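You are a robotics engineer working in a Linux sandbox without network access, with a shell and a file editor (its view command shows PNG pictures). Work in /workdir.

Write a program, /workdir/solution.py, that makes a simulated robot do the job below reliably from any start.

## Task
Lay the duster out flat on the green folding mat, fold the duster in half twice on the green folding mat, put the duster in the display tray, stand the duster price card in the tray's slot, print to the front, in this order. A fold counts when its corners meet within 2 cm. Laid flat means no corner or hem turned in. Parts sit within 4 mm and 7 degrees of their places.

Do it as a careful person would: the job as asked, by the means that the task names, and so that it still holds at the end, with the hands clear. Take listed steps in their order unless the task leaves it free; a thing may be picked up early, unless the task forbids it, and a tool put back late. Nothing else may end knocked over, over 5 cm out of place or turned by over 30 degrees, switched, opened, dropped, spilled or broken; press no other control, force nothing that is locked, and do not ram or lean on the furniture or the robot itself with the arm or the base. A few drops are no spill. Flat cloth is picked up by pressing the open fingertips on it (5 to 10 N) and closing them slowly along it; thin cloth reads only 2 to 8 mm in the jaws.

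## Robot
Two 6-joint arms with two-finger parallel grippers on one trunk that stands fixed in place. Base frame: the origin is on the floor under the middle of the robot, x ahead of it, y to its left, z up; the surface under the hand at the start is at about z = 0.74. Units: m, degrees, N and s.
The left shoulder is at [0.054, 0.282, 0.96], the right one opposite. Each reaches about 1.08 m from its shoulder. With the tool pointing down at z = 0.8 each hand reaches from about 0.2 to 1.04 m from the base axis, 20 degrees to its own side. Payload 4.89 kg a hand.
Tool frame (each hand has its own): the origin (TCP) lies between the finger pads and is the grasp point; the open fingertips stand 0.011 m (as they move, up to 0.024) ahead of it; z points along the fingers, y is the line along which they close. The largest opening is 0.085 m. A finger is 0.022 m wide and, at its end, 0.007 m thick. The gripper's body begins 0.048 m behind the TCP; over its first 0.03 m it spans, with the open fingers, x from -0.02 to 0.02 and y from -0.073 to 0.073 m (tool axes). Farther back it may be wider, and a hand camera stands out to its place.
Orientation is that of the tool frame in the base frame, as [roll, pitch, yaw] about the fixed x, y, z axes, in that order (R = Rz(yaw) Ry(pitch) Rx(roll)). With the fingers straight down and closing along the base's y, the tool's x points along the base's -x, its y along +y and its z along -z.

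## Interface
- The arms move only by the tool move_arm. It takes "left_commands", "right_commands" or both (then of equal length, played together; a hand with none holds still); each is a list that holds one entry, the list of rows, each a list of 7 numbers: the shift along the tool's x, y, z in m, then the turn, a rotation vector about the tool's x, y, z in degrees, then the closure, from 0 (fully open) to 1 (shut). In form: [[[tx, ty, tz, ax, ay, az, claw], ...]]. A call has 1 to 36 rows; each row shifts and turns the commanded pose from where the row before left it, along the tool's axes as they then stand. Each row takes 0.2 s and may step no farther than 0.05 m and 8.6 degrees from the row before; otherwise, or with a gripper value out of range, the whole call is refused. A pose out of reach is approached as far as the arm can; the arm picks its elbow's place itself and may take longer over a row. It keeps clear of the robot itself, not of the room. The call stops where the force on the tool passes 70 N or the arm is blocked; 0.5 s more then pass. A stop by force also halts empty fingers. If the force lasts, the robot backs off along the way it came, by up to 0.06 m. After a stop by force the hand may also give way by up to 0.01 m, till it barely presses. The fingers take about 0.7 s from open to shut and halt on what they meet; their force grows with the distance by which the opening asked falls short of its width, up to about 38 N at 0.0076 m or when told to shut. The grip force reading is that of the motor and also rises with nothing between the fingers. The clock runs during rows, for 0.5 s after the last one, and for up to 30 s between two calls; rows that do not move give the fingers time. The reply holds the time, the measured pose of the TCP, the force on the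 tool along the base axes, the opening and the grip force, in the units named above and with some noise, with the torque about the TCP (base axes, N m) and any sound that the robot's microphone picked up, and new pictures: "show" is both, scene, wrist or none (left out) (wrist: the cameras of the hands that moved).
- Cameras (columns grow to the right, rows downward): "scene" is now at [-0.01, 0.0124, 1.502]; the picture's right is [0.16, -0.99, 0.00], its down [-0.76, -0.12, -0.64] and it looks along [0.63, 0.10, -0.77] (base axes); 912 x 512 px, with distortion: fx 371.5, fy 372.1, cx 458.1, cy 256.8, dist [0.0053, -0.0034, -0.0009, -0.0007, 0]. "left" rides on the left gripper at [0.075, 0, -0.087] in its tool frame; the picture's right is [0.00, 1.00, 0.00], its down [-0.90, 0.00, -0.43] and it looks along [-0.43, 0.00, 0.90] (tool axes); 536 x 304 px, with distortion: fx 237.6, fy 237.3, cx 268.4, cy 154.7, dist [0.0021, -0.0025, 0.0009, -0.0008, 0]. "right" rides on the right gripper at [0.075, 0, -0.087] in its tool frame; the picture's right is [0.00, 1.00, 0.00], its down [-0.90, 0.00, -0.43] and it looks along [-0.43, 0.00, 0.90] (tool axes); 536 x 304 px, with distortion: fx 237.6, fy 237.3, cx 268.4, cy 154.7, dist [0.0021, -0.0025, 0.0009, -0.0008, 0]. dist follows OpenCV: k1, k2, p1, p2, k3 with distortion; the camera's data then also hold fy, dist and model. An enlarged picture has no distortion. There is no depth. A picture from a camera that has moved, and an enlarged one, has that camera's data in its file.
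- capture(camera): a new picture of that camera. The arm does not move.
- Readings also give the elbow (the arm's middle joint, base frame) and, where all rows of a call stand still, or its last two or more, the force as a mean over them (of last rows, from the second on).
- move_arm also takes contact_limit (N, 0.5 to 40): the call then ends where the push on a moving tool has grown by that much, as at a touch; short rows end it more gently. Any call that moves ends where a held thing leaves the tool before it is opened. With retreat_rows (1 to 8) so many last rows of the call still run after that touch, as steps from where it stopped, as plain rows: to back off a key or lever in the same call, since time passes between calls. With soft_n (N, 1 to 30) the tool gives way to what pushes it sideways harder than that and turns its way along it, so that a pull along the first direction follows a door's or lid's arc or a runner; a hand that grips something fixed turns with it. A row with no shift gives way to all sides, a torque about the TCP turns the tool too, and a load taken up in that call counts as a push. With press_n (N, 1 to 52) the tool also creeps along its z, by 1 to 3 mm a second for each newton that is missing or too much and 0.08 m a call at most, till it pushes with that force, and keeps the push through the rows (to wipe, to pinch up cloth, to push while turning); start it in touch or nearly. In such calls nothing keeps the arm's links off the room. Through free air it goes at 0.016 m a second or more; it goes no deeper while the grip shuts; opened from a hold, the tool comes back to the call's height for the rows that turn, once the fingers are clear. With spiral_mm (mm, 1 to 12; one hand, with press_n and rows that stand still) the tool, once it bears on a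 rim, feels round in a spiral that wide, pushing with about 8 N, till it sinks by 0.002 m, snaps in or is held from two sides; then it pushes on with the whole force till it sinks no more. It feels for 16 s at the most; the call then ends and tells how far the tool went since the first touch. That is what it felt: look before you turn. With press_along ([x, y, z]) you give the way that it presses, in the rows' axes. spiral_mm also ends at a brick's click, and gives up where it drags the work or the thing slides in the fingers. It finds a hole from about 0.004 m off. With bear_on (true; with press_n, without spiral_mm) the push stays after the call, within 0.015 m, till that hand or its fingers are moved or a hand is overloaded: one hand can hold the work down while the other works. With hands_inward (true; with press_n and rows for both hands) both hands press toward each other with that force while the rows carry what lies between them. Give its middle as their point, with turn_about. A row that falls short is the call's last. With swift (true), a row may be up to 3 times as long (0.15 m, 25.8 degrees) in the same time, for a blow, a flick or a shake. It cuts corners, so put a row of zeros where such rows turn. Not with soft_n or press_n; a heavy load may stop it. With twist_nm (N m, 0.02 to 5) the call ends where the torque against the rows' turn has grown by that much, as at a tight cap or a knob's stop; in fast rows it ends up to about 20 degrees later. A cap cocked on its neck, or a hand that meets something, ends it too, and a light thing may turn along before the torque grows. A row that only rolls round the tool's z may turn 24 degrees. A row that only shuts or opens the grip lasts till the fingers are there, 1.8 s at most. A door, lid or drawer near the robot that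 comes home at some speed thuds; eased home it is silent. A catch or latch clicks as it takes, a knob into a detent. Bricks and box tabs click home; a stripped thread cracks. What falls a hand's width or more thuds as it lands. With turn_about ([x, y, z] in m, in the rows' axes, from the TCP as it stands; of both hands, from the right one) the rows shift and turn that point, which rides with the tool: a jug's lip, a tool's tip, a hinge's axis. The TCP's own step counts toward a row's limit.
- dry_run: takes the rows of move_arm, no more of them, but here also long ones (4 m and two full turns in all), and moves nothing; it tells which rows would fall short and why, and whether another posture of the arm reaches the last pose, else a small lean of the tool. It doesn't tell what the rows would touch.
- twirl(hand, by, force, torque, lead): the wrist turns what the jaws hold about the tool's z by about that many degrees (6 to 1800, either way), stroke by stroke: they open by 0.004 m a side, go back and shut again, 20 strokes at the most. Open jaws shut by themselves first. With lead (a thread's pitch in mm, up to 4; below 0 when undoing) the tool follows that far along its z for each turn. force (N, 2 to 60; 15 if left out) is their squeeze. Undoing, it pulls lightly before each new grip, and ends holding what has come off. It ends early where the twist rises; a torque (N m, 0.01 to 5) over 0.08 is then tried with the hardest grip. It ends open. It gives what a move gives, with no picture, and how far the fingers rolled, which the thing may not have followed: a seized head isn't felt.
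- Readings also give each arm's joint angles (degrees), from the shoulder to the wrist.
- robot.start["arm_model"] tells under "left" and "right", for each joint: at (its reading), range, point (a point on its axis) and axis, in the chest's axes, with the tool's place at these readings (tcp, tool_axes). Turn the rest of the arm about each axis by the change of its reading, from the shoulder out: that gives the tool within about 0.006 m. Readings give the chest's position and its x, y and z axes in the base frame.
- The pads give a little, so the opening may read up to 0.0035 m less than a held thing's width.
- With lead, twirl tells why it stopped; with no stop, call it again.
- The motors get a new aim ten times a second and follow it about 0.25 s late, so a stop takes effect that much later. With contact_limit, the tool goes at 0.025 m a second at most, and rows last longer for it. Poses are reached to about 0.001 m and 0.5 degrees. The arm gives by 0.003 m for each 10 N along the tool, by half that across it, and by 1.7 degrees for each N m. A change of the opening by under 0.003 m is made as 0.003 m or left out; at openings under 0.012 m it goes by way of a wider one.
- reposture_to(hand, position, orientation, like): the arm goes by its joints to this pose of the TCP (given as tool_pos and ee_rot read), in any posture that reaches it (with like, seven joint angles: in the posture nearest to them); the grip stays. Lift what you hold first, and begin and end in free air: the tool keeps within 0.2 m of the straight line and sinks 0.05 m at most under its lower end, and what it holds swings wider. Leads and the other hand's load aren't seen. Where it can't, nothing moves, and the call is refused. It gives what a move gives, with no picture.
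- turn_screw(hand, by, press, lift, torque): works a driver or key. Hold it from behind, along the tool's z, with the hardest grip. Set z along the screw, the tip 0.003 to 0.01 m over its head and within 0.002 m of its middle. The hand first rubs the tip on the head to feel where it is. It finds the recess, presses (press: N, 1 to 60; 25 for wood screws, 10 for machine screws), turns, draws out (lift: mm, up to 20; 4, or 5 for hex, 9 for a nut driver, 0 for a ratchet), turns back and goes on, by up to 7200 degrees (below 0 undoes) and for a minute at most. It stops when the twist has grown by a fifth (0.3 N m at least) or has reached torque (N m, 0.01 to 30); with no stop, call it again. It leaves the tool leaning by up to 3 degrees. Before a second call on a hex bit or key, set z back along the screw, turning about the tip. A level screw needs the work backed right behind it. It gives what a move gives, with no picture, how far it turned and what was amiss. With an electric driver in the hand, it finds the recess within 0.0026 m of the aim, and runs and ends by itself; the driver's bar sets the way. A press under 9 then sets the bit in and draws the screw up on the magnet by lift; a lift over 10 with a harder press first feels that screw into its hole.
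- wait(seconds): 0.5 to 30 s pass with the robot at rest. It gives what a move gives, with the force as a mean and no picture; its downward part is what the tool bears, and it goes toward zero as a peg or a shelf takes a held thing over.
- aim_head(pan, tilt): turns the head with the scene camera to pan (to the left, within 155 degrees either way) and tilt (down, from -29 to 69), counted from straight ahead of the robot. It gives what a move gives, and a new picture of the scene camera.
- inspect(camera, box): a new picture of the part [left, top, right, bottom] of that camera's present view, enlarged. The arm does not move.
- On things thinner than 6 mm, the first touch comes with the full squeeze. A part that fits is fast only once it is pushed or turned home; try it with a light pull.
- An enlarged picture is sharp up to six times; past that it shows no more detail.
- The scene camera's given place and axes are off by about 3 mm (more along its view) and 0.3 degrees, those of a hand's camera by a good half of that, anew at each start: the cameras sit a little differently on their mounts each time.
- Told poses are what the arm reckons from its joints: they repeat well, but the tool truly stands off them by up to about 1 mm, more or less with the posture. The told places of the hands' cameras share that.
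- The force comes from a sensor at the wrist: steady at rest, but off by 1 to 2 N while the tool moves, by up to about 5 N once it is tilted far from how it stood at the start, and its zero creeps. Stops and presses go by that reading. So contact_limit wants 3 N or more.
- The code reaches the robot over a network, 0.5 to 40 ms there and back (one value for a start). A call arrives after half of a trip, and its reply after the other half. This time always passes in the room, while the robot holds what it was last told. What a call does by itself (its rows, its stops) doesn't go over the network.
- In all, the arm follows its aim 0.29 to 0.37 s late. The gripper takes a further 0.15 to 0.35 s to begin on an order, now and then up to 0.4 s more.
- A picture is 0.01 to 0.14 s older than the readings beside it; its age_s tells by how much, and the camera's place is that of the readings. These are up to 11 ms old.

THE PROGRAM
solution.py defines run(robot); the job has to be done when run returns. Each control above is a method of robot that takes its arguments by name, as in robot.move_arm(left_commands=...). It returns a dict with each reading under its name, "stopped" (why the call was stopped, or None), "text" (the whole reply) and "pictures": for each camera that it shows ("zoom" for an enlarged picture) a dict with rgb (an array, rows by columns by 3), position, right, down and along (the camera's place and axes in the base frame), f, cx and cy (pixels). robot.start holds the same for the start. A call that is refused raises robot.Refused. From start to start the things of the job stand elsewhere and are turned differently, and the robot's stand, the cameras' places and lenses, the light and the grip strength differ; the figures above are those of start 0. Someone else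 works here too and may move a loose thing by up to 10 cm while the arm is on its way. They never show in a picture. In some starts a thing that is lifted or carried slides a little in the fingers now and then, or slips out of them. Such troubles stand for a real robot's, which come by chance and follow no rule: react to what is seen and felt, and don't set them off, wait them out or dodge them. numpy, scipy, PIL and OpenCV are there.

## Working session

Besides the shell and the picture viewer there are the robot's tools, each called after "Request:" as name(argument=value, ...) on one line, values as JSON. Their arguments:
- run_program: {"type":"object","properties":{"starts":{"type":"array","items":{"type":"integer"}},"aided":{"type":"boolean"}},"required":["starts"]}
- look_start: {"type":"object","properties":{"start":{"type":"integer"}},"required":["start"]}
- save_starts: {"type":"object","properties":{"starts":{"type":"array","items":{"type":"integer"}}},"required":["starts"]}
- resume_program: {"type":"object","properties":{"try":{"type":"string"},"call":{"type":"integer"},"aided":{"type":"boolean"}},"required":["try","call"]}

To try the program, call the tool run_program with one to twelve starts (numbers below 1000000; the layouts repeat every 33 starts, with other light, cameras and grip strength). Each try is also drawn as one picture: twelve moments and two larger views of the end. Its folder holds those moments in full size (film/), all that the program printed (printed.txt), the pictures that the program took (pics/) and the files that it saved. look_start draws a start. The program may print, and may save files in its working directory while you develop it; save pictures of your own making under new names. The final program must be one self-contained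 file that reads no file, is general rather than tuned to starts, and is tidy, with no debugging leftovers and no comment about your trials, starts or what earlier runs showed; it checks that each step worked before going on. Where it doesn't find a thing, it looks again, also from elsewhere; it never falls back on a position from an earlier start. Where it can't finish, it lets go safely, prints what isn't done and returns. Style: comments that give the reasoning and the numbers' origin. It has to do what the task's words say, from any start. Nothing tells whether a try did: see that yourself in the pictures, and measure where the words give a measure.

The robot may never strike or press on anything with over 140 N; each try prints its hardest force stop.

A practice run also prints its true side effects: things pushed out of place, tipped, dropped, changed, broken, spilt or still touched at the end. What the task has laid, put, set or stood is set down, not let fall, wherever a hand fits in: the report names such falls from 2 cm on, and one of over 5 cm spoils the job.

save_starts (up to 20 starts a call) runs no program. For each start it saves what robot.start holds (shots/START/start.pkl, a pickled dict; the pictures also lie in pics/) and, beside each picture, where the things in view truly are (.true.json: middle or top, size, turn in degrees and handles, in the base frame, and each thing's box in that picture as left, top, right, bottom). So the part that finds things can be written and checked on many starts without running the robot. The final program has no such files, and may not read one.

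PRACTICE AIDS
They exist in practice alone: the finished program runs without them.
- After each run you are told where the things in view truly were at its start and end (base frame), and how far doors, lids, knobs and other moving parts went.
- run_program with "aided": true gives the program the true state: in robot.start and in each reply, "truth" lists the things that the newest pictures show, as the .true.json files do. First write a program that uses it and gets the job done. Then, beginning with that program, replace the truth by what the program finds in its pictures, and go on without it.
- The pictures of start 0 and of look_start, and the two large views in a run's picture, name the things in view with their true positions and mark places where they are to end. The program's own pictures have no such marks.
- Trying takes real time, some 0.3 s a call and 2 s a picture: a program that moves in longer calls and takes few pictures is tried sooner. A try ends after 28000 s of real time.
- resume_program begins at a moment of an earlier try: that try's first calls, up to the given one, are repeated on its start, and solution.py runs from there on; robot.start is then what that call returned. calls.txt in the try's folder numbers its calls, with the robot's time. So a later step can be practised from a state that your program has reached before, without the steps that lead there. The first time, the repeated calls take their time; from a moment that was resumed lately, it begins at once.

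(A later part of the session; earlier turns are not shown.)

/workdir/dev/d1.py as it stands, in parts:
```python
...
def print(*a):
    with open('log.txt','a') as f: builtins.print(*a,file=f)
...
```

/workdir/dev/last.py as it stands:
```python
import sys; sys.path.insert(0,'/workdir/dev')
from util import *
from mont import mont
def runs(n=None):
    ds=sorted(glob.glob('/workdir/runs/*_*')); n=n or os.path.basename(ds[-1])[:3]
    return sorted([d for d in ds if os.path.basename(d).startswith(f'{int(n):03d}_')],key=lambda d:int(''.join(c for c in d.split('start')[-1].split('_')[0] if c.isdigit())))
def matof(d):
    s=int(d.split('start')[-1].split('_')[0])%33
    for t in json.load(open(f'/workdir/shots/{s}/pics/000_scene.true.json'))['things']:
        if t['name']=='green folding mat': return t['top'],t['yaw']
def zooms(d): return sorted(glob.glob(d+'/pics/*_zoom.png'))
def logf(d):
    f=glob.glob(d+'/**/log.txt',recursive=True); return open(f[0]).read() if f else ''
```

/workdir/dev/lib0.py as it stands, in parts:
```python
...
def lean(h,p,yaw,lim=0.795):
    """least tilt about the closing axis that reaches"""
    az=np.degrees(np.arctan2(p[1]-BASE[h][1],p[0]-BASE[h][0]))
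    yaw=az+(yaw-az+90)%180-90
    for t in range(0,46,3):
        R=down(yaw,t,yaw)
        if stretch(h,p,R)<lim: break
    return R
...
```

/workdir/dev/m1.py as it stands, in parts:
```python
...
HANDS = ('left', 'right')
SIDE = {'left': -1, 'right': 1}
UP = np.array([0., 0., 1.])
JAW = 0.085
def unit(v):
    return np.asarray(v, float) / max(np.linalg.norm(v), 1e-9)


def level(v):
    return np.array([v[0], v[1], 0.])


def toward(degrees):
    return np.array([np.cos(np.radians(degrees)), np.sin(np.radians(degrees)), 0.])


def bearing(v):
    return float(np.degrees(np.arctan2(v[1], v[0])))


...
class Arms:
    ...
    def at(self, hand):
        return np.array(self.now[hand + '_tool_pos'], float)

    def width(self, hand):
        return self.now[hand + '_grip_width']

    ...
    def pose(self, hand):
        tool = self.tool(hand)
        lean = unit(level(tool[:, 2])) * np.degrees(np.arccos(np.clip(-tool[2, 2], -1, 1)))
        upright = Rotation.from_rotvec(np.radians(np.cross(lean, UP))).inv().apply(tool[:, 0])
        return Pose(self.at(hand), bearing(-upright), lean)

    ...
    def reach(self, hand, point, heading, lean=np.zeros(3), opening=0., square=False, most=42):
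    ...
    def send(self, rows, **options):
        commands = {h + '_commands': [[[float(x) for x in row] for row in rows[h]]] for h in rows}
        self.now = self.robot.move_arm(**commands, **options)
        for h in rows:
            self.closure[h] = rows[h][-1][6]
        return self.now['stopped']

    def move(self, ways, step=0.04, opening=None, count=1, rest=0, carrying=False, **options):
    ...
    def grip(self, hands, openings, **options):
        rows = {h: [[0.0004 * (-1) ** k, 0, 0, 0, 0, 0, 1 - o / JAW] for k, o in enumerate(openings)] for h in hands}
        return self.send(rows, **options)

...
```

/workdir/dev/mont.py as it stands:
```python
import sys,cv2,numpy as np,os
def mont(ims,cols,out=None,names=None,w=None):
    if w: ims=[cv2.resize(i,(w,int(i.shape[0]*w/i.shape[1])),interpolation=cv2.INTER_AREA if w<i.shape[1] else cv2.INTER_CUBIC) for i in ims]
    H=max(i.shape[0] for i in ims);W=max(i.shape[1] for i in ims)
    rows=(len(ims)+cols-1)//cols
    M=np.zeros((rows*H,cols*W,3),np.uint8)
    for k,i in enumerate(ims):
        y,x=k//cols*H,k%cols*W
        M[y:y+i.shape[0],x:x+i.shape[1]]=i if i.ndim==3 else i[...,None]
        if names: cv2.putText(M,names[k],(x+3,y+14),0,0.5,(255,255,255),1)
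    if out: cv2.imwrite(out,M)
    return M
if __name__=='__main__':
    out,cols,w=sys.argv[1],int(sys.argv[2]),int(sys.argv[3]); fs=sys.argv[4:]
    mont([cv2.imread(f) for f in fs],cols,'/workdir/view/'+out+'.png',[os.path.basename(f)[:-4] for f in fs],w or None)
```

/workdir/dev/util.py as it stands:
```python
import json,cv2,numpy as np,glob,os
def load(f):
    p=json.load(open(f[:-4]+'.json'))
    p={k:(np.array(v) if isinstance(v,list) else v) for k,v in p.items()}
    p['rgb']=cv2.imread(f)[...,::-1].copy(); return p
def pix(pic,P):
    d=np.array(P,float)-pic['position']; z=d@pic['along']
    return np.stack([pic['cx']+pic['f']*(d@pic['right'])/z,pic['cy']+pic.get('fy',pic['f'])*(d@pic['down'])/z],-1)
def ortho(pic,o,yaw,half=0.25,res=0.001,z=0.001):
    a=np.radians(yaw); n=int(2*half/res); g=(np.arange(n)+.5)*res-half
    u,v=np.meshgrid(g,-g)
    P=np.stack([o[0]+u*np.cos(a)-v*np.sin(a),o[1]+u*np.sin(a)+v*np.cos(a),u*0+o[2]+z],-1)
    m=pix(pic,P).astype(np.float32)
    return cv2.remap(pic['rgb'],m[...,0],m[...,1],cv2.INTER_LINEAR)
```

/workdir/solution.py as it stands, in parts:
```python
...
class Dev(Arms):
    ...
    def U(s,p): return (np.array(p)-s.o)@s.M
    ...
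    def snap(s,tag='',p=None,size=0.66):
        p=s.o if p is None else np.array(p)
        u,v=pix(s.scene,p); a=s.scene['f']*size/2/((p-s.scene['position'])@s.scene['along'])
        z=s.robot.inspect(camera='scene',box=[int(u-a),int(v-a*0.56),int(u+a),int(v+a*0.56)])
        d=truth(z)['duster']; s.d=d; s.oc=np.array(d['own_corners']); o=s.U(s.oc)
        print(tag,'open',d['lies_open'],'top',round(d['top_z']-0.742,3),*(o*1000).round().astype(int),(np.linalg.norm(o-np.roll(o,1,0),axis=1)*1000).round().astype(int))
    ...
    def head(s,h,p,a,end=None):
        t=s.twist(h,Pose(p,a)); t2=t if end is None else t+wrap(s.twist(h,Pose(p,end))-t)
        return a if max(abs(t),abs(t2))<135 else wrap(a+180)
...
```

Request:
run_program(starts=[33,66,99,132,165,198,231,264,297,330,363,396], aided=true)

```text
start 33: the program ran to its end; ended at 219 s after 81 calls; force stops 0; side effects: none; picture: runs/019_start33/film.png
truly, at the start (base frame, m): duster middle [0.859, 0.192, 0.759], its own corners [[0.842, 0.275, 0.743], [0.771, 0.186, 0.743], [0.803, 0.039, 0.743], [0.993, 0.248, 0.743]], 41% lying open; green folding mat top [0.776, 0.206, 0.742], turned -135.0 degrees; tray top [0.497, 0.005, 0.744], turned -135.0 degrees; duster price card middle [0.64, -0.088, 0.782], turned -139.0 degrees; card stand middle [0.641, -0.089, 0.752], turned -139.0 degrees; travel bottle middle [0.893, 0.493, 0.793], turned -163.0 degrees; display tray middle [0.502, 0.001, 0.765], turned -135.0 degrees; price ticket middle [0.981, 0.447, 0.808], turned -135.0 degrees; travel bottle middle [0.936, 0.556, 0.793], turned -150.0 degrees
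truly, at the end (base frame, m): duster middle [0.664, 0.253, 0.752], its own corners [[0.648, 0.301, 0.743], [0.666, 0.314, 0.743], [0.654, 0.359, 0.752], [0.663, 0.239, 0.751]], 25% lying open; green folding mat top [0.776, 0.206, 0.742], turned -135.0 degrees; tray top [0.497, 0.005, 0.744], turned -135.0 degrees; duster price card middle [0.64, -0.088, 0.782], turned -139.0 degrees; display tray middle [0.502, 0.001, 0.765], turned -135.0 degrees; card stand middle [0.641, -0.089, 0.752], turned -139.0 degrees; travel bottle middle [0.893, 0.493, 0.793], turned -163.0 degrees; price ticket middle [0.981, 0.447, 0.808], turned -135.0 degrees; travel bottle middle [0.936, 0.556, 0.793], turned -150.0 degrees

start 66: the program ran to its end; ended at 219 s after 79 calls; force stops 0; side effects: none; picture: runs/019_start66/film.png
truly, at the start (base frame, m): duster middle [0.859, 0.192, 0.759], its own corners [[0.842, 0.275, 0.743], [0.771, 0.186, 0.743], [0.803, 0.039, 0.743], [0.993, 0.248, 0.743]], 41% lying open; green folding mat top [0.776, 0.206, 0.742], turned -135.0 degrees; tray top [0.497, 0.005, 0.744], turned -135.0 degrees; duster price card middle [0.64, -0.088, 0.782], turned -139.0 degrees; card stand middle [0.641, -0.089, 0.752], turned -139.0 degrees; display tray middle [0.502, 0.001, 0.765], turned -135.0 degrees; travel bottle middle [0.893, 0.493, 0.793], turned -163.0 degrees; price ticket middle [0.981, 0.447, 0.808], turned -135.0 degrees
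truly, at the end (base frame, m): duster middle [0.624, 0.284, 0.745], its own corners [[0.644, 0.318, 0.743], [0.631, 0.352, 0.741], [0.655, 0.38, 0.668], [0.603, 0.274, 0.785]], 24% lying open; green folding mat top [0.776, 0.206, 0.742], turned -135.0 degrees; tray top [0.497, 0.005, 0.744], turned -135.0 degrees; duster price card middle [0.64, -0.088, 0.782], turned -139.0 degrees; display tray middle [0.502, 0.001, 0.765], turned -135.0 degrees; travel bottle middle [0.893, 0.493, 0.793], turned -163.0 degrees; card stand middle [0.641, -0.089, 0.752], turned -139.0 degrees; price ticket middle [0.981, 0.447, 0.808], turned -135.0 degrees; travel bottle middle [0.936, 0.556, 0.793], turned -150.0 degrees

start 99: the program ran to its end; ended at 206 s after 76 calls; force stops 0; side effects: none; picture: runs/019_start99/film.png
truly, at the start (base frame, m): duster middle [0.859, 0.192, 0.759], its own corners [[0.842, 0.275, 0.743], [0.771, 0.186, 0.743], [0.803, 0.039, 0.743], [0.993, 0.248, 0.743]], 41% lying open; green folding mat top [0.776, 0.206, 0.742], turned -135.0 degrees; tray top [0.497, 0.005, 0.744], turned -135.0 degrees; duster price card middle [0.64, -0.088, 0.782], turned -139.0 degrees; card stand middle [0.641, -0.089, 0.752], turned -139.0 degrees; display tray middle [0.502, 0.001, 0.765], turned -135.0 degrees
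truly, at the end (base frame, m): duster middle [0.667, 0.273, 0.753], its own corners [[0.647, 0.303, 0.743], [0.692, 0.343, 0.743], [0.705, 0.363, 0.743], [0.631, 0.243, 0.757]], 26% lying open; green folding mat top [0.776, 0.206, 0.742], turned -135.0 degrees; tray top [0.497, 0.005, 0.744], turned -135.0 degrees; duster price card middle [0.64, -0.088, 0.782], turned -139.0 degrees; display tray middle [0.502, 0.001, 0.765], turned -135.0 degrees; travel bottle middle [0.893, 0.493, 0.793], turned -163.0 degrees; card stand middle [0.641, -0.089, 0.752], turned -139.0 degrees; price ticket middle [0.981, 0.447, 0.808], turned -135.0 degrees; travel bottle middle [0.936, 0.556, 0.793], turned -150.0 degrees

start 132: the program ran to its end; ended at 233 s after 86 calls; force stops 0; side effects: none; picture: runs/019_start132/film.png
truly, at the start (base frame, m): duster middle [0.859, 0.192, 0.759], its own corners [[0.842, 0.275, 0.743], [0.771, 0.186, 0.743], [0.803, 0.039, 0.743], [0.993, 0.248, 0.743]], 41% lying open; green folding mat top [0.776, 0.206, 0.742], turned -135.0 degrees; tray top [0.497, 0.005, 0.744], turned -135.0 degrees; duster price card middle [0.64, -0.088, 0.782], turned -139.0 degrees; card stand middle [0.641, -0.089, 0.752], turned -139.0 degrees; display tray middle [0.502, 0.001, 0.765], turned -135.0 degrees
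truly, at the end (base frame, m): duster middle [0.61, 0.276, 0.747], its own corners [[0.634, 0.31, 0.743], [0.604, 0.351, 0.718], [0.58, 0.348, 0.645], [0.629, 0.261, 0.754]], 25% lying open; green folding mat top [0.776, 0.206, 0.742], turned -135.0 degrees; tray top [0.497, 0.005, 0.744], turned -135.0 degrees; duster price card middle [0.64, -0.088, 0.782], turned -139.0 degrees; display tray middle [0.502, 0.001, 0.765], turned -135.0 degrees; card stand middle [0.641, -0.089, 0.752], turned -139.0 degrees; travel bottle middle [0.893, 0.493, 0.793], turned -163.0 degrees; price ticket middle [0.981, 0.447, 0.808], turned -135.0 degrees; travel bottle middle [0.936, 0.556, 0.793], turned -150.0 degrees

start 165: the program ran to its end; ended at 229 s after 84 calls; force stops 0; side effects: none; picture: runs/019_start165/film.png
truly, at the start (base frame, m): duster middle [0.859, 0.192, 0.759], its own corners [[0.842, 0.275, 0.743], [0.771, 0.186, 0.743], [0.803, 0.039, 0.743], [0.993, 0.248, 0.743]], 41% lying open; green folding mat top [0.776, 0.206, 0.742], turned -135.0 degrees; tray top [0.497, 0.005, 0.744], turned -135.0 degrees; duster price card middle [0.64, -0.088, 0.782], turned -139.0 degrees; card stand middle [0.641, -0.089, 0.752], turned -139.0 degrees; display tray middle [0.502, 0.001, 0.765], turned -135.0 degrees; travel bottle middle [0.893, 0.493, 0.793], turned -163.0 degrees; price ticket middle [0.981, 0.447, 0.808], turned -135.0 degrees; travel bottle middle [0.936, 0.556, 0.793], turned -150.0 degrees
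truly, at the end (base frame, m): duster middle [0.495, -0.013, 0.763], its own corners [[0.551, -0.035, 0.745], [0.544, -0.03, 0.745], [0.479, 0.113, 0.768], [0.49, 0.125, 0.756]], 25% lying open; green folding mat top [0.776, 0.206, 0.742], turned -135.0 degrees; tray top [0.497, 0.005, 0.744], turned -135.0 degrees; duster price card middle [0.64, -0.088, 0.782], turned -139.0 degrees; card stand middle [0.641, -0.089, 0.752], turned -139.0 degrees; travel bottle middle [0.893, 0.493, 0.793], turned -163.0 degrees; display tray middle [0.502, 0.001, 0.765], turned -135.0 degrees; travel bottle middle [0.936, 0.556, 0.793], turned -150.0 degrees

start 198: the program ran to its end; ended at 172 s after 60 calls; force stops 0; side effects: du duster is still touched; picture: runs/019_start198/film.png
truly, at the start (base frame, m): duster middle [0.859, 0.192, 0.759], its own corners [[0.842, 0.275, 0.743], [0.771, 0.186, 0.743], [0.803, 0.039, 0.743], [0.993, 0.248, 0.743]], 41% lying open; green folding mat top [0.776, 0.206, 0.742], turned -135.0 degrees; tray top [0.497, 0.005, 0.744], turned -135.0 degrees; duster price card middle [0.64, -0.088, 0.782], turned -139.0 degrees; card stand middle [0.641, -0.089, 0.752], turned -139.0 degrees; display tray middle [0.502, 0.001, 0.765], turned -135.0 degrees; travel bottle middle [0.893, 0.493, 0.793], turned -163.0 degrees; price ticket middle [0.981, 0.447, 0.808], turned -135.0 degrees; travel bottle middle [0.936, 0.556, 0.793], turned -150.0 degrees
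truly, at the end (base frame, m): duster middle [0.74, 0.154, 0.746], its own corners [[0.647, 0.294, 0.743], [0.664, 0.289, 0.746], [0.864, 0.06, 0.763], [0.862, 0.063, 0.743]], 45% lying open; green folding mat top [0.776, 0.206, 0.742], turned -135.0 degrees; tray top [0.497, 0.005, 0.744], turned -135.0 degrees; duster price card middle [0.64, -0.088, 0.782], turned -139.0 degrees; card stand middle [0.641, -0.089, 0.752], turned -139.0 degrees; display tray middle [0.502, 0.001, 0.765], turned -135.0 degrees; price ticket middle [0.981, 0.447, 0.808], turned -135.0 degrees; travel bottle middle [0.893, 0.493, 0.793], turned -163.0 degrees

start 231: the program ran to its end; ended at 231 s after 83 calls; force stops 0; side effects: none; picture: runs/019_start231/film.png
truly, at the start (base frame, m): duster middle [0.859, 0.192, 0.759], its own corners [[0.842, 0.275, 0.743], [0.771, 0.186, 0.743], [0.803, 0.039, 0.743], [0.993, 0.248, 0.743]], 41% lying open; green folding mat top [0.776, 0.206, 0.742], turned -135.0 degrees; tray top [0.497, 0.005, 0.744], turned -135.0 degrees; duster price card middle [0.64, -0.088, 0.782], turned -139.0 degrees; travel bottle middle [0.893, 0.493, 0.793], turned -163.0 degrees; card stand middle [0.641, -0.089, 0.752], turned -139.0 degrees; price ticket middle [0.981, 0.447, 0.808], turned -135.0 degrees; travel bottle middle [0.936, 0.556, 0.793], turned -150.0 degrees; display tray middle [0.502, 0.001, 0.765], turned -135.0 degrees; price ticket middle [1.042, 0.508, 0.808], turned -135.0 degrees; travel bottle middle [0.999, 0.599, 0.793], turned -95.0 degrees
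truly, at the end (base frame, m): duster middle [0.501, 0.025, 0.763], its own corners [[0.491, -0.072, 0.745], [0.489, -0.043, 0.745], [0.583, 0.031, 0.745], [0.532, 0.052, 0.786]], 25% lying open; green folding mat top [0.776, 0.206, 0.742], turned -135.0 degrees; tray top [0.497, 0.005, 0.744], turned -135.0 degrees; duster price card middle [0.64, -0.088, 0.782], turned -139.0 degrees; card stand middle [0.641, -0.089, 0.752], turned -139.0 degrees; travel bottle middle [0.893, 0.493, 0.793], turned -163.0 degrees; display tray middle [0.502, 0.001, 0.765], turned -135.0 degrees; travel bottle middle [0.936, 0.556, 0.793], turned -150.0 degrees

start 264: the program ran to its end; ended at 221 s after 82 calls; force stops 0; side effects: none; picture: runs/019_start264/film.png
truly, at the start (base frame, m): duster middle [0.859, 0.192, 0.759], its own corners [[0.842, 0.275, 0.743], [0.771, 0.186, 0.743], [0.803, 0.039, 0.743], [0.993, 0.248, 0.743]], 41% lying open; green folding mat top [0.776, 0.206, 0.742], turned -135.0 degrees; tray top [0.497, 0.005, 0.744], turned -135.0 degrees; duster price card middle [0.64, -0.088, 0.782], turned -139.0 degrees; card stand middle [0.641, -0.089, 0.752], turned -139.0 degrees; display tray middle [0.502, 0.001, 0.765], turned -135.0 degrees
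truly, at the end (base frame, m): duster middle [0.506, 0.028, 0.76], its own corners [[0.455, -0.048, 0.746], [0.486, -0.06, 0.745], [0.588, 0.084, 0.763], [0.455, 0.058, 0.774]], 29% lying open; green folding mat top [0.776, 0.206, 0.742], turned -135.0 degrees; tray top [0.494, 0.004, 0.744], turned -134.0 degrees; duster price card middle [0.64, -0.088, 0.782], turned -139.0 degrees; card stand middle [0.641, -0.089, 0.752], turned -139.0 degrees; travel bottle middle [0.893, 0.493, 0.793], turned -163.0 degrees; display tray middle [0.498, 0.0, 0.765], turned -134.0 degrees; travel bottle middle [0.936, 0.556, 0.793], turned -150.0 degrees

start 297: the program ran to its end; ended at 216 s after 82 calls; force stops 3, the hardest at 88 N; side effects: none; picture: runs/019_start297/film.png
truly, at the start (base frame, m): duster middle [0.859, 0.192, 0.759], its own corners [[0.842, 0.275, 0.743], [0.771, 0.186, 0.743], [0.803, 0.039, 0.743], [0.993, 0.248, 0.743]], 41% lying open; green folding mat top [0.776, 0.206, 0.742], turned -135.0 degrees; tray top [0.497, 0.005, 0.744], turned -135.0 degrees; duster price card middle [0.64, -0.088, 0.782], turned -139.0 degrees; card stand middle [0.641, -0.089, 0.752], turned -139.0 degrees; display tray middle [0.502, 0.001, 0.765], turned -135.0 degrees
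truly, at the end (base frame, m): duster middle [0.681, 0.259, 0.755], its own corners [[0.648, 0.302, 0.743], [0.701, 0.328, 0.743], [0.677, 0.346, 0.743], [0.656, 0.251, 0.769]], 24% lying open; green folding mat top [0.776, 0.206, 0.742], turned -135.0 degrees; tray top [0.494, 0.002, 0.744], turned -134.0 degrees; duster price card middle [0.64, -0.088, 0.782], turned -139.0 degrees; travel bottle middle [0.893, 0.493, 0.793], turned -163.0 degrees; display tray middle [0.499, -0.002, 0.765], turned -134.0 degrees; price ticket middle [0.981, 0.447, 0.808], turned -135.0 degrees; card stand middle [0.641, -0.089, 0.752], turned -139.0 degrees; travel bottle middle [0.936, 0.556, 0.793], turned -150.0 degrees; price ticket middle [1.042, 0.508, 0.808], turned -135.0 degrees

start 330: the program ran to its end; ended at 212 s after 83 calls; force stops 0; side effects: none; picture: runs/019_start330/film.png
truly, at the start (base frame, m): duster middle [0.859, 0.192, 0.759], its own corners [[0.842, 0.275, 0.743], [0.771, 0.186, 0.743], [0.803, 0.039, 0.743], [0.993, 0.248, 0.743]], 41% lying open; green folding mat top [0.776, 0.206, 0.742], turned -135.0 degrees; tray top [0.497, 0.005, 0.744], turned -135.0 degrees; duster price card middle [0.64, -0.088, 0.782], turned -139.0 degrees; card stand middle [0.641, -0.089, 0.752], turned -139.0 degrees; display tray middle [0.502, 0.001, 0.765], turned -135.0 degrees
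truly, at the end (base frame, m): duster middle [0.675, 0.259, 0.754], its own corners [[0.642, 0.297, 0.743], [0.687, 0.312, 0.745], [0.652, 0.347, 0.743], [0.657, 0.24, 0.77]], 23% lying open; green folding mat top [0.776, 0.206, 0.742], turned -135.0 degrees; tray top [0.497, 0.005, 0.744], turned -135.0 degrees; duster price card middle [0.64, -0.088, 0.782], turned -139.0 degrees; display tray middle [0.502, 0.001, 0.765], turned -135.0 degrees; travel bottle middle [0.893, 0.493, 0.793], turned -163.0 degrees; card stand middle [0.641, -0.089, 0.752], turned -139.0 degrees; price ticket middle [0.981, 0.447, 0.808], turned -135.0 degrees; travel bottle middle [0.936, 0.556, 0.793], turned -150.0 degrees

start 363: the program ran to its end; ended at 230 s after 92 calls; force stops 0; side effects: none; picture: runs/019_start363/film.png
truly, at the start (base frame, m): duster middle [0.859, 0.192, 0.759], its own corners [[0.842, 0.275, 0.743], [0.771, 0.186, 0.743], [0.803, 0.039, 0.743], [0.993, 0.248, 0.743]], 41% lying open; green folding mat top [0.776, 0.206, 0.742], turned -135.0 degrees; tray top [0.497, 0.005, 0.744], turned -135.0 degrees; duster price card middle [0.64, -0.088, 0.782], turned -139.0 degrees; card stand middle [0.641, -0.089, 0.752], turned -139.0 degrees; display tray middle [0.502, 0.001, 0.765], turned -135.0 degrees
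truly, at the end (base frame, m): duster middle [0.532, 0.019, 0.767], its own corners [[0.643, 0.019, 0.776], [0.666, 0.048, 0.743], [0.492, 0.11, 0.745], [0.444, 0.102, 0.758]], 33% lying open; green folding mat top [0.776, 0.206, 0.742], turned -135.0 degrees; tray top [0.497, 0.005, 0.744], turned -135.0 degrees; duster price card middle [0.642, -0.09, 0.782], turned -139.0 degrees; card stand middle [0.641, -0.089, 0.752], turned -139.0 degrees; travel bottle middle [0.893, 0.493, 0.793], turned -163.0 degrees; display tray middle [0.502, 0.001, 0.765], turned -135.0 degrees; travel bottle middle [0.936, 0.556, 0.793], turned -150.0 degrees

start 396: the program ran to its end; ended at 215 s after 83 calls; force stops 0; side effects: none; picture: runs/019_start396/film.png
truly, at the start (base frame, m): duster middle [0.859, 0.192, 0.759], its own corners [[0.842, 0.275, 0.743], [0.771, 0.186, 0.743], [0.803, 0.039, 0.743], [0.993, 0.248, 0.743]], 41% lying open; green folding mat top [0.776, 0.206, 0.742], turned -135.0 degrees; tray top [0.497, 0.005, 0.744], turned -135.0 degrees; duster price card middle [0.64, -0.088, 0.782], turned -139.0 degrees; card stand middle [0.641, -0.089, 0.752], turned -139.0 degrees; display tray middle [0.502, 0.001, 0.765], turned -135.0 degrees; travel bottle middle [0.893, 0.493, 0.793], turned -163.0 degrees; price ticket middle [0.981, 0.447, 0.808], turned -135.0 degrees; travel bottle middle [0.936, 0.556, 0.793], turned -150.0 degrees
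truly, at the end (base frame, m): duster middle [0.679, 0.249, 0.753], its own corners [[0.649, 0.295, 0.743], [0.684, 0.306, 0.744], [0.67, 0.311, 0.75], [0.656, 0.227, 0.762]], 24% lying open; green folding mat top [0.776, 0.206, 0.742], turned -135.0 degrees; tray top [0.497, 0.005, 0.744], turned -135.0 degrees; duster price card middle [0.64, -0.088, 0.782], turned -139.0 degrees; display tray middle [0.502, 0.001, 0.765], turned -135.0 degrees; travel bottle middle [0.893, 0.493, 0.793], turned -163.0 degrees; card stand middle [0.641, -0.089, 0.752], turned -139.0 degrees; price ticket middle [0.981, 0.447, 0.808], turned -135.0 degrees; travel bottle middle [0.936, 0.556, 0.793], turned -150.0 degrees
```

```bash
cd /workdir; cat > dev/s5.py <<'E'
from last import *
# usage: s5.py run cols half res cu cv tags...   tag = name or name:k (k-th occurrence, -1 last); run may be 019:0,1,2
import re
n=sys.argv[1].split(':'); cols,half,res,cu,cv=int(sys.argv[2]),*map(float,sys.argv[3:7]); tags=sys.argv[7:]
ims=[];nm=[]
for k,d in enumerate(runs(n[0])):
    if len(n)>1 and str(k) not in n[1].split(','): continue
    z=zooms(d); T=[l.split()[0] for l in logf(d).splitlines() if re.match(r'\S+ open ',l)]
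    o,yaw=matof(d); a=np.radians(yaw); o=np.array(o)+cu*np.array([np.cos(a),np.sin(a),0])+cv*np.array([-np.sin(a),np.cos(a),0])
    for t in tags:
        t,j=(t.split(':')+['0'])[:2]; I=[i for i,x in enumerate(T) if x==t]
        try: ims.append(ortho(load(z[I[int(j)]]),o,yaw,half=half,res=res)[...,::-1])
        except IndexError: ims.append(np.zeros((10,10,3),np.uint8))
        nm.append(f'{k} {t}')
mont(ims,cols,'/workdir/view/a.png',nm)
E
python3 dev/s5.py 019 6 0.21 0.0018 0.02 0 fold1 nudged:-1 fold2; python3 - <<'E'
import sys; sys.path.insert(0,'/workdir/dev')
from last import *
for d in runs('019'):
    L=logf(d).splitlines(); print(L[0]); 
    for l in L[1:]:
        if l.startswith(('hang','fold1')): print(' ',l[:100])
    print('  ',' | '.join(l.replace('GAPS','').split('spread')[0] if l.startswith('GAPS') else l.split()[0] if ' open ' in l else l[:40] for l in L[1:] if not l.startswith(('.',' taut','ears','hang','t ','take 0'))).replace('  ',' ').replace('  ',' '))
E
```

```text
0 F 2 ins 0.012 short 0.08 short2 0.04 d2 0.017 back 0
  hang open 0.61 top 0.19 [  19 -163    4] [ 221 -163  171] [214 128 190] [ 26 153   1] [317 262 292 2
  fold1 open 0.51 top 0.024 [  19 -163    4] [ 106 -160    6] [106 148  17] [ 26 153   1] [317  87 308
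   hands [ 99. -157. 6.] [107. 142. 7 | fold1 | [87 4 2] [80 -5 16] | nudged | [0 1 4] [ 6 -3 11] | nudged | [0 1 4] [ 4 -4 11] | nudged | [1 1 4] [ 4 -4 11] | hands [ 36. -123. 13.] [ 116. -126. | fold2 | [-9 16 4] [11 13 45] [52 94 19] | nudged2 | [-18 6 0] [-36 -33 18] [37 63 9] | nudged2 | [-22 4 0] [-45 -37 9] [33 54 8] | MOVE 0.107 | MOVE stopped in row 1 (left hand): the a | take 1 [0.0, 0.0] | MOVE stopped in row 1 (left hand): the a | take 2 [0.0, 0.0] | STOPPED grip
1 F 4 ins 0.012 short 0.08 short2 0.055 d2 0.017 back 0
  hang open 0.65 top 0.192 [  18 -178    1] [ 217 -161  172] [226 139 179] [  1 139   1] [317 263 299 
  fold1 open 0.52 top 0.03 [  18 -178    1] [  28 -165   16] [ 30 136  30] [  1 139   1] [317  22 302 
   hands [ 97. -163. 7.] [ 83. 133. 6 | fold1 | [10 13 15] [28 -3 29] | nudged | [-2 -1 7] [-6 -1 2] | nudged | [0 0 7] [-4 -1 2] | nudged | [-1 0 7] [-1 0 2] | hands [ 22. -122. 13.] [ 153. -114. | fold2 | [-3 1 8] [-8 43 26] [ 98 141 20] | nudged2 | [-14 -33 -2] [-25 -41 -73] [63 46 44] | nudged2 | [-15 -33 -2] [-52 -36 -75] [60 2 42] | MOVE 0.108 | MOVE stopped in row 1 (left hand): the a | take 1 [0.0, 0.0] | MOVE stopped in row 1 (left hand): the a | take 2 [0.0, 0.0] | STOPPED grip
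2 F 2 ins 0.022 short 0.08 short2 0.07 d2 0.017 back 0
  hang open 0.61 top 0.19 [  19 -165    3] [ 220 -163  171] [216 128 190] [ 27 153   1] [318 262 292 2
  fold1 open 0.51 top 0.022 [  19 -165    3] [ 104 -159    5] [106 147  19] [ 27 153   1] [318  85 307
   hands [ 99. -156. 6.] [107. 141. 7 | fold1 | [85 6 2] [79 -6 18] | nudged | [1 1 3] [ 3 -10 25] | nudged | [1 1 3] [ -2 -11 30] | nudged | [1 1 3] [ -1 -15 36] | hands [ 38. -96. 14.] [115. -97. 14.] | fold2 | [-14 16 2] [-21 65 32] [113 154 19] | nudged2 | [-60 4 1] [-74 -2 4] [61 55 31] | nudged2 | [-60 4 0] [-83 -1 0] [54 31 14] | MOVE stopped in row 18 (left hand): the | MOVE 0.087 | take 1 [0.0, 0.0] | MOVE stopped in row 1 (left hand): the a | take 2 [0.0, 0.0] | STOPPED grip
3 F 4 ins 0.022 short 0.08 short2 0.04 d2 0.023 back 0
  hang open 0.66 top 0.189 [  23 -180    3] [ 224 -166  170] [226 138 174] [  6 136   1] [317 262 304 
  fold1 open 0.53 top 0.02 [  25 -180    4] [  38 -178    7] [ 28 133  16] [  6 136   1] [317  14 311 
   take 1 [0.0023, 0.0021] | hands [ 103. -169. 6.] [ 86. 131. 6 | fold1 | [13 2 3] [23 -3 15] | nudged | [1 0 7] [-1 -1 6] | nudged | [ 1 -1 3] [0 0 4] | take 1 [0.0021, 0.0107] | hands [ 39. -139. 13.] [ 152. -135. | fold2 | [-5 9 6] [ 8 59 5] [ 86 179 2] | nudged2 | [ -2 -49 -10] [-15 -23 4] [34 72 37] | nudged2 | [ -8 -50 -25] [ 11 -65 -98] [38 31 11] | MOVE 0.113 | MOVE stopped in row 1 (left hand): the a | take 1 [0.0, 0.0] | MOVE stopped in row 1 (left hand): the a | take 2 [0.0, 0.0] | STOPPED grip
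4 F 2 ins 0.012 short 0.06 short2 0.055 d2 0.023 back 0
  hang open 0.61 top 0.194 [  15 -165    1] [ 219 -160  172] [215 124 194] [ 25 152   1] [317 267 285 
  fold1 open 0.49 top 0.036 [  16 -165    1] [   3 -151    6] [ 52 142  25] [ 25 152   1] [317  20 298
   hands [ 75. -155. 6.] [ 84. 138. 6 | fold1 | [-13 13 5] [ 27 -10 24] | nudged | [11 -7 3] [-13 -30 0] | nudged | [0 3 5] [-13 -13 0] | nudged | [-4 12 4] [13 1 0] | take 1 [0.0029, 0.0023] | hands [ 31. -105. 14.] [ 132. -105. | fold2 | [-1 10 8] [23 18 26] [10 44 32] | nudged2 | [-4 9 1] [23 10 31] [-7 17 14] | nudged2 | [-3 8 3] [19 2 33] [-10 13 13] | tray | [ 1 -8 0] [ -54 -156 23] [ -70 -156 11] 
5 F 4 ins 0.012 short 0.06 short2 0.07 d2 0.023 back 0
  hang open 0.61 top 0.19 [  18 -163    1] [ 220 -165  170] [215 129 190] [ 28 154   1] [317 263 294 2
  fold1 open 0.46 top 0.026 [  18 -163    1] [  85 -156    5] [ 89 150  18] [ 28 154   1] [317  67 306
   hands [ 79. -157. 6.] [ 88. 145. 7 | fold1 | [66 7 4] [61 -4 17] | nudged | [11 0 3] [ 3 -3 11] | nudged | [-1 1 2] [ 1 -2 14] | nudged | [1 1 4] [ 1 -1 14] | MOVE 0.009 | take 1 [0.0, 0.0028] | MOVE 0.01 | take 2 [0.0, 0.0028] | STOPPED grip
6 F 2 ins 0.022 short 0.06 short2 0.04 d2 0.017 back 20
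  hang open 0.61 top 0.19 [  11 -158    1] [ 221 -165  171] [214 128 190] [ 32 159   1] [317 270 294 2
  fold1 open 0.49 top 0.042 [  11 -158    1] [  19 -156   11] [ 25 138  42] [ 31 160   1] [319  13 296
   hands [ 71. -154. 6.] [ 91. 146. 7 | fold1 | [ 8 2 10] [ -6 -22 41] | nudged | [-3 7 9] [-11 -4 21] | nudged | [0 1 9] [-10 -4 0] | nudged | [1 1 9] [ 1 -1 2] | take 1 [0.0028, 0.0025] | hands [ 30. -118. 15.] [ 142. -123. | fold2 | [-4 10 1] [ 2 -4 34] [ 98 151 5] | nudged2 | [-8 1 3] [-21 -62 23] [56 86 23] | nudged2 | [-8 1 2] [-28 -69 8] [40 76 15] | tray | [-19 -22 0] [-138 -8 0] [-117 -59 41] 
7 F 4 ins 0.022 short 0.06 short2 0.055 d2 0.017 back 20
  hang open 0.6 top 0.189 [  16 -161    4] [ 218 -163  170] [215 129 189] [ 27 157   1] [318 262 293 2
  fold1 open 0.46 top 0.024 [  16 -161    3] [  86 -155    7] [ 83 148  22] [ 26 156   1] [317  70 303
   hands [ 76. -155. 7.] [ 86. 147. 7 | fold1 | [69 6 4] [57 -8 21] | nudged | [1 2 3] [ -6 -15 36] | nudged | [0 3 4] [ 2 -22 23] | nudged | [1 6 3] [ -1 -18 25] | hands [ 22. -103. 16.] [ 117. -101. | fold2 | [-18 23 3] [18 18 4] [118 138 8] | MOVE 0.016 | nudged2 | [-42 16 2] [-27 -11 0] [71 63 9] | nudged2 | [-55 17 5] [-47 -13 0] [39 39 10] | tray | [-13 30 -1] [-187 1 17] [-75 -75 28] 
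8 F 2 ins 0.012 short 0.04 short2 0.07 d2 0.017 back 20
  hang open 0.63 top 0.189 [  15 -162    4] [ 222 -163  171] [215 124 189] [ 28 155   1] [317 266 288 
  fold1 open 0.43 top 0.024 [  18 -162    4] [  56 -158    8] [ 66 148  17] [ 28 155   1] [317  39 306
   hands [ 55. -153. 7.] [ 67. 142. 7 | fold1 | [38 4 4] [39 -6 16] | nudged | [8 3 5] [ 5 -2 10] | nudged | [8 2 5] [ 5 -2 9] | nudged | [1 1 6] [ 5 -2 6] | hands [ 39. -91. 15.] [112. -94. 15.] | fold2 | [-13 18 4] [27 21 17] [100 145 27] | nudged2 | [-49 16 6] [-33 -6 0] [50 52 38] | nudged2 | [-56 19 0] [-52 -11 0] [30 42 26] | MOVE stopped in row 19 (left hand): the | MOVE stopped in row 3 (right hand): the | take 1 [0.0, 0.0] | MOVE stopped in row 3 (left hand): the f | take 2 [0.0, 0.0] | STOPPED grip
9 F 4 ins 0.012 short 0.04 short2 0.04 d2 0.023 back 20
  hang open 0.6 top 0.199 [  23 -161    5] [ 217 -155  171] [215 123 199] [ 20 156   1] [317 256 279 2
  fold1 open 0.46 top 0.038 [  24 -161    4] [   8 -148   13] [ 61 130  38] [ 20 156   1] [317  22 285
   hands [ 62. -148. 7.] [ 61. 141. 6 | fold1 | [-16 13 9] [ 41 -25 37] | nudged | [91 25 0] [ 10 -10 21] | MOVE 0.011 | nudged | [22 15 0] [ 4 -6 10] | nudged | [4 4 3] [ -1 -17 17] | hands [ 32. -119. 15.] [ 128. -118. | fold2 | [-19 32 0] [ 4 -2 1] [ 98 112 26] | nudged2 | [-42 21 1] [-36 -23 0] [45 62 32] | nudged2 | [-42 21 2] [-42 -28 0] [30 51 27] | MOVE 0.109 | MOVE stopped in row 1 (left hand): the a | take 1 [0.0, 0.0] | MOVE 0.09 | take 2 [0.0, 0.0] | STOPPED grip
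10 F 2 ins 0.022 short 0.04 short2 0.055 d2 0.023 back 20
  hang open 0.62 top 0.191 [  16 -160    1] [ 216 -158  170] [219 130 191] [ 26 156   1] [316 262 289 
  fold1 open 0.44 top 0.025 [  21 -161    1] [  58 -153    4] [ 73 148  22] [ 26 156   1] [317  38 301
   hands [ 56. -153. 6.] [ 66. 145. 7 | fold1 | [37 8 3] [47 -8 21] | nudged | [0 4 4] [ 16 -14 22] | nudged | [-1 1 3] [ 11 -15 21] | nudged | [0 1 3] [ 11 -13 21] | MOVE 0.011 | hands [ 38. -104. 17.] [107. -98. 17 | MOVE 0.019 | fold2 | [-16 18 3] [-16 16 4] [12 90 60] | nudged2 | [-8 16 2] [-10 6 3] [ 0 54 37] | nudged2 | [-8 16 2] [-13 7 3] [-4 35 22] | tray | [-37 -4 -33] [ 42 -171 -31] [ 82 -199 -18] 
11 F 4 ins 0.022 short 0.04 short2 0.07 d2 0.023 back 20
  hang open 0.6 top 0.189 [  19 -159    1] [ 221 -165  173] [214 127 189] [ 31 158   1] [318 266 292 2
  fold1 open 0.44 top 0.025 [  19 -159    1] [  63 -155    4] [ 64 146  25] [ 31 158   1] [318  44 302
   hands [ 59. -150. 7.] [ 71. 145. 7 | fold1 | [44 4 3] [ 33 -12 24] | nudged | [4 1 4] [-13 -21 42] | nudged | [1 7 5] [ 6 -17 32] | nudged | [1 7 4] [ 4 -8 28] | take 1 [0.002, 0.0032] | hands [ 30. -84. 15.] [118. -84. 15.] | fold2 | [-25 33 2] [-23 42 5] [101 158 21] | nudged2 | [-29 18 1] [-21 -1 0] [64 76 37] | nudged2 | [-33 17 1] [-26 4 7] [43 53 19] | MOVE 0.116 | MOVE stopped in row 1 (left hand): the a | take 1 [0.0, 0.0] | MOVE 0.105 | take 2 [0.0, 0.0] | STOPPED grip
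```

View /workdir/view/a.png

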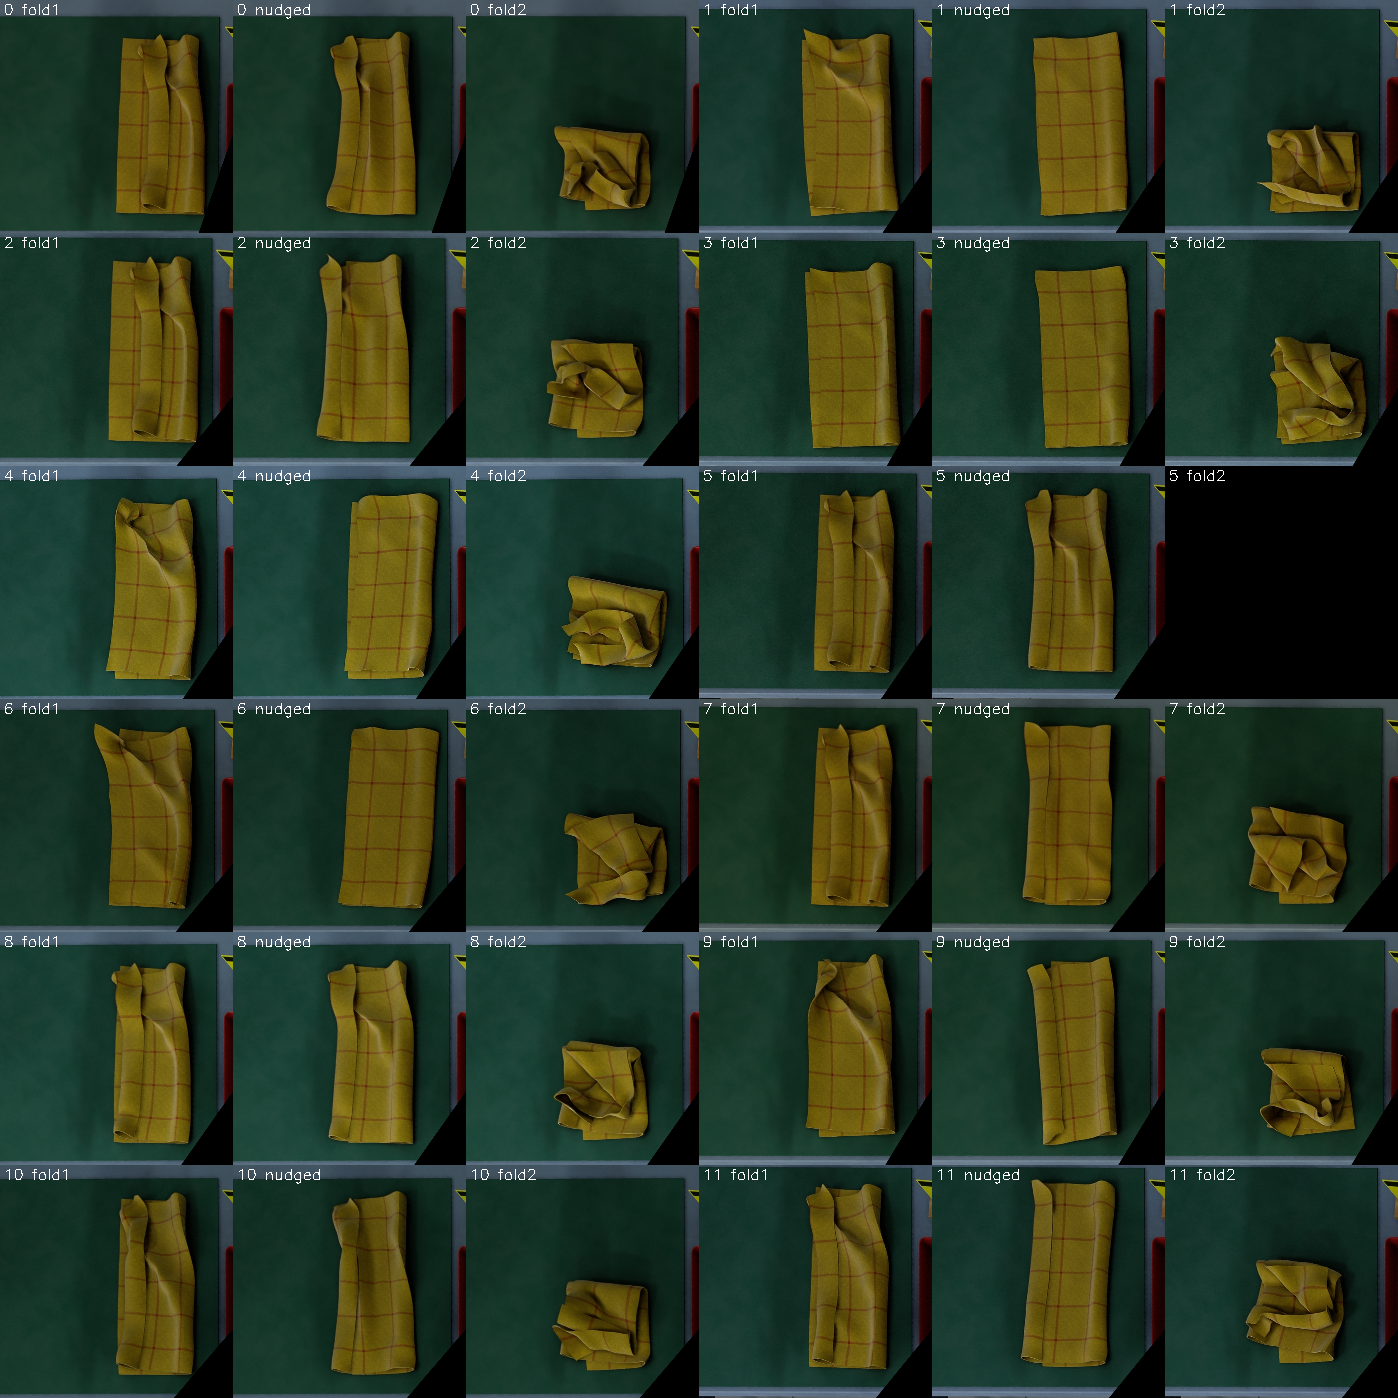

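```bash
cd /workdir; grep -n inspect runs/019_start66/calls.txt | tr '\n' ';'; echo; grep -n inspect runs/019_start132/calls.txt | tr '\n' ';'; grep -E ' open |^take' runs/019_start66/log.txt | cut -c1-110; grep -hE '^take 0' runs/019_*/log.txt | awk 'NR%1==0' | tr '\n' ' ' | sed 's/take 0//g'
cat > dev/d4.py <<'E'
import os
class Dev4(Dev3):
    def __init__(s,robot,o=(0.776,0.206,0.742),yaw=-135.):
        Arms.__init__(s,robot); s.o=np.array(o); s.eu=toward(yaw); s.ev=toward(yaw+90); s.M=np.array([s.eu,s.ev,UP]).T
        s.scene=robot.capture(camera='scene')['pictures']['scene']
    def pinch(s,P,heads,op,F,tilt,n=8):
        out={h:s.reach(h,s.F(P[h],0.004),s.head(h,P[h],heads[h]),toward(heads[h])*tilt[h],op[h],square=True) for h in P}
        up=lambda h,z:out[h]._replace(at=out[h].at+z*UP)
        s.send({h:[[0]*6+[1-op[h]/JAW]] for h in P})
        s.move({h:[up(h,0.08),up(h,0.025),up(h,0.008),up(h,0)] for h in P})
        t=s.now['t']
        st=s.send({h:[[0.0004*(-1)**k,0,0,0,0,0,1-o/JAW] for k,o in enumerate([op[h]]*5+list(np.linspace(op[h],0,n+1)[1:])+[0]*4)] for h in P},press_n=F)
        for j in range(2):
            if st or max(s.width(h) for h in P)>0.012: st=s.grip(list(P),[0]*6,press_n=F)
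        return s.now['t']-t
E
cat > dev/e14.py <<'E'
def run(robot):
    t=time.time(); s=Dev4(robot); rng=np.random.default_rng(int.from_bytes(os.urandom(4),'little')); eu,ev=s.eu,s.ev
    s.snap('start'); oc=s.oc; n=unit(level(oc[3]-oc[0])); e=np.cross(UP,n)
    I={'left':(0,1),'right':(3,2)}; hd={h:bearing(-e-SIDE[h]*n) for h in HANDS}; hd['left']=hd['left']
    F=rng.choice([4,8,16]); d={h:rng.choice([0.018,0.024,0.032]) for h in HANDS}; op={h:rng.choice([0.07,0.085]) for h in HANDS}; tilt={'left':rng.choice([-15,0]),'right':-20}
    dt=s.pinch({h:oc[I[h][0]]+toward(hd[h])*d[h] for h in HANDS},hd,op,F,tilt)
    s.move({h:[s.pose(h)._replace(at=s.at(h)+0.06*UP-e*0.02)] for h in HANDS},step=0.02,rest=2); s.snap('up')
    for h in HANDS: print('P',h,'F',F,'d',d[h],'op',op[h],'lean',(s.pose(h).lean@s.M).round(),'w',s.width(h),'z',(s.U(s.oc[list(I[h])])[:,2]*1000).round(),'dt',round(dt,1))
    print('real',round(time.time()-t))
E
cat dev/m1.py dev/d[1-4].py dev/e14.py > solution.py
```

```text
14:14 40.6 s inspect;18:18 49.6 s inspect;23:23 62.0 s inspect;31:31 84.8 s inspect;36:36 94.7 s inspect;41:41 108.1 s inspect;46:46 120.0 s inspect;51:51 131.8 s inspect;60:60 166.8 s inspect;65:65 182.7 s inspect;70:70 195.4 s inspect;
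14:14 41.1 s inspect;18:18 49.9 s inspect;23:23 61.8 s inspect;34:34 102.8 s inspect;40:40 114.0 s inspect;45:45 126.4 s inspect;50:50 137.8 s inspect;67:67 179.8 s inspect;72:72 195.0 s inspect;77:77 208.0 s inspect;take 0 [0.0024, 0.0024]
. open 0.93 top 0.017 [-191 -124    1] [ 124 -153    1] [151 151   7] [-148  154    1] [282 317 305 299]
. open 1.0 top 0.007 [-192 -169    1] [ 126 -190    1] [150 126   3] [-158  148    1] [319 318 316 308]
ears open 1.0 top 0.005 [-180 -158    1] [ 136 -168    1] [154 147   1] [-164  161    1] [319 316 316 319]
take 0 [0.002, 0.002]
hang open 0.65 top 0.192 [  18 -178    1] [ 217 -161  172] [226 139 179] [  1 139   1] [317 263 299 287]
fold1 open 0.52 top 0.03 [  18 -178    1] [  28 -165   16] [ 30 136  30] [  1 139   1] [317  22 302  41]
nudged open 0.52 top 0.017 [  18 -178    1] [  16 -179    8] [ -4 137   3] [  1 139   1] [317   7 317   6]
nudged open 0.52 top 0.014 [  18 -178    1] [  18 -178    8] [ -2 138   3] [  1 139   1] [317   7 317   4]
nudged open 0.52 top 0.012 [  18 -178    1] [  17 -178    8] [  0 139   3] [  1 139   1] [317   7 317   2]
take 0 [0.0024, 0.0015]
fold2 open 0.23 top 0.039 [  14 -173    1] [  11 -171    9] [   6 -129   27] [112 -31  21] [173   9  46 144]
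nudged2 open 0.24 top 0.058 [  14 -173    1] [   0 -205   -1] [ -11 -214  -72] [  77 -127   45] [ 89  36  72 1
nudged2 open 0.24 top 0.058 [  14 -173    1] [  -1 -206   -1] [ -37 -209  -74] [  74 -170   43] [ 73  36  82 1
take 0 [0.0, 0.0]
take 1 [0.0, 0.0]
take 2 [0.0, 0.0]
 [0.0023, 0.0023]  [0.0008, 0.0021]  [0.0021, 0.0]  [0.0, 0.0]  [0.0023, 0.0032]  [0.0016, 0.0023]  [0.0, 0.0023]  [0.0036, 0.0023]  [0.0024, 0.0024]  [0.0021, 0.0028]  [0.0, 0.0028]  [0.0025, 0.0025]  [0.0017, 0.0025]  [0.0028, 0.0]  [0.0031, 0.0028]  [0.0024, 0.0024]  [0.0016, 0.0024]  [0.0019, 0.0024]  [0.0045, 0.0024]  [0.0023, 0.0023]  [0.0016, 0.0023]  [0.0023, 0.0023]  [0.0, 0.0]  [0.0024, 0.0024]  [0.0015, 0.002]  [0.002, 0.0024]  [0.0, 0.0]  [0.0024, 0.0027]  [0.002, 0.0027]  [0.0027, 0.0037]  [0.0, 0.0]  [0.0025, 0.0029]  [0.0014, 0.0025]  [0.0032, 0.0029]  [0.0043, 0.0065]  [0.0024, 0.0024]  [0.0015, 0.0024]  [0.0028, 0.0]  [0.0, 0.0]  [0.0024, 0.0024]  [0.002, 0.002]  [0.0024, 0.0015]  [0.0, 0.0]  [0.0023, 0.0023]  [0.0016, 0.0023]  [0.0021, 0.0032]  [0.0, 0.0] 
```

Request:
resume_program(try="019_start66", call=51, aided=true)

```text
start 66: the program ran to its end; ended at 150 s after 8 calls; force stops 0; side effects: du duster is still touched; picture: runs/020_start66/film.png
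truly, at the start (base frame, m): duster middle [0.859, 0.192, 0.759], its own corners [[0.842, 0.275, 0.743], [0.771, 0.186, 0.743], [0.803, 0.039, 0.743], [0.993, 0.248, 0.743]], 41% lying open; green folding mat top [0.776, 0.206, 0.742], turned -135.0 degrees; tray top [0.497, 0.005, 0.744], turned -135.0 degrees; duster price card middle [0.64, -0.088, 0.782], turned -139.0 degrees; card stand middle [0.641, -0.089, 0.752], turned -139.0 degrees; display tray middle [0.502, 0.001, 0.765], turned -135.0 degrees; travel bottle middle [0.893, 0.493, 0.793], turned -163.0 degrees; price ticket middle [0.981, 0.447, 0.808], turned -135.0 degrees
truly, at the end (base frame, m): duster middle [0.702, 0.15, 0.77], its own corners [[0.627, 0.29, 0.812], [0.627, 0.281, 0.823], [0.854, 0.092, 0.81], [0.849, 0.092, 0.799]], 41% lying open; green folding mat top [0.776, 0.206, 0.742], turned -135.0 degrees; tray top [0.497, 0.005, 0.744], turned -135.0 degrees; duster price card middle [0.64, -0.088, 0.782], turned -139.0 degrees; card stand middle [0.641, -0.089, 0.752], turned -139.0 degrees; display tray middle [0.502, 0.001, 0.765], turned -135.0 degrees; travel bottle middle [0.893, 0.493, 0.793], turned -163.0 degrees; price ticket middle [0.981, 0.447, 0.808], turned -135.0 degrees; travel bottle middle [0.936, 0.556, 0.793], turned -150.0 degrees
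```

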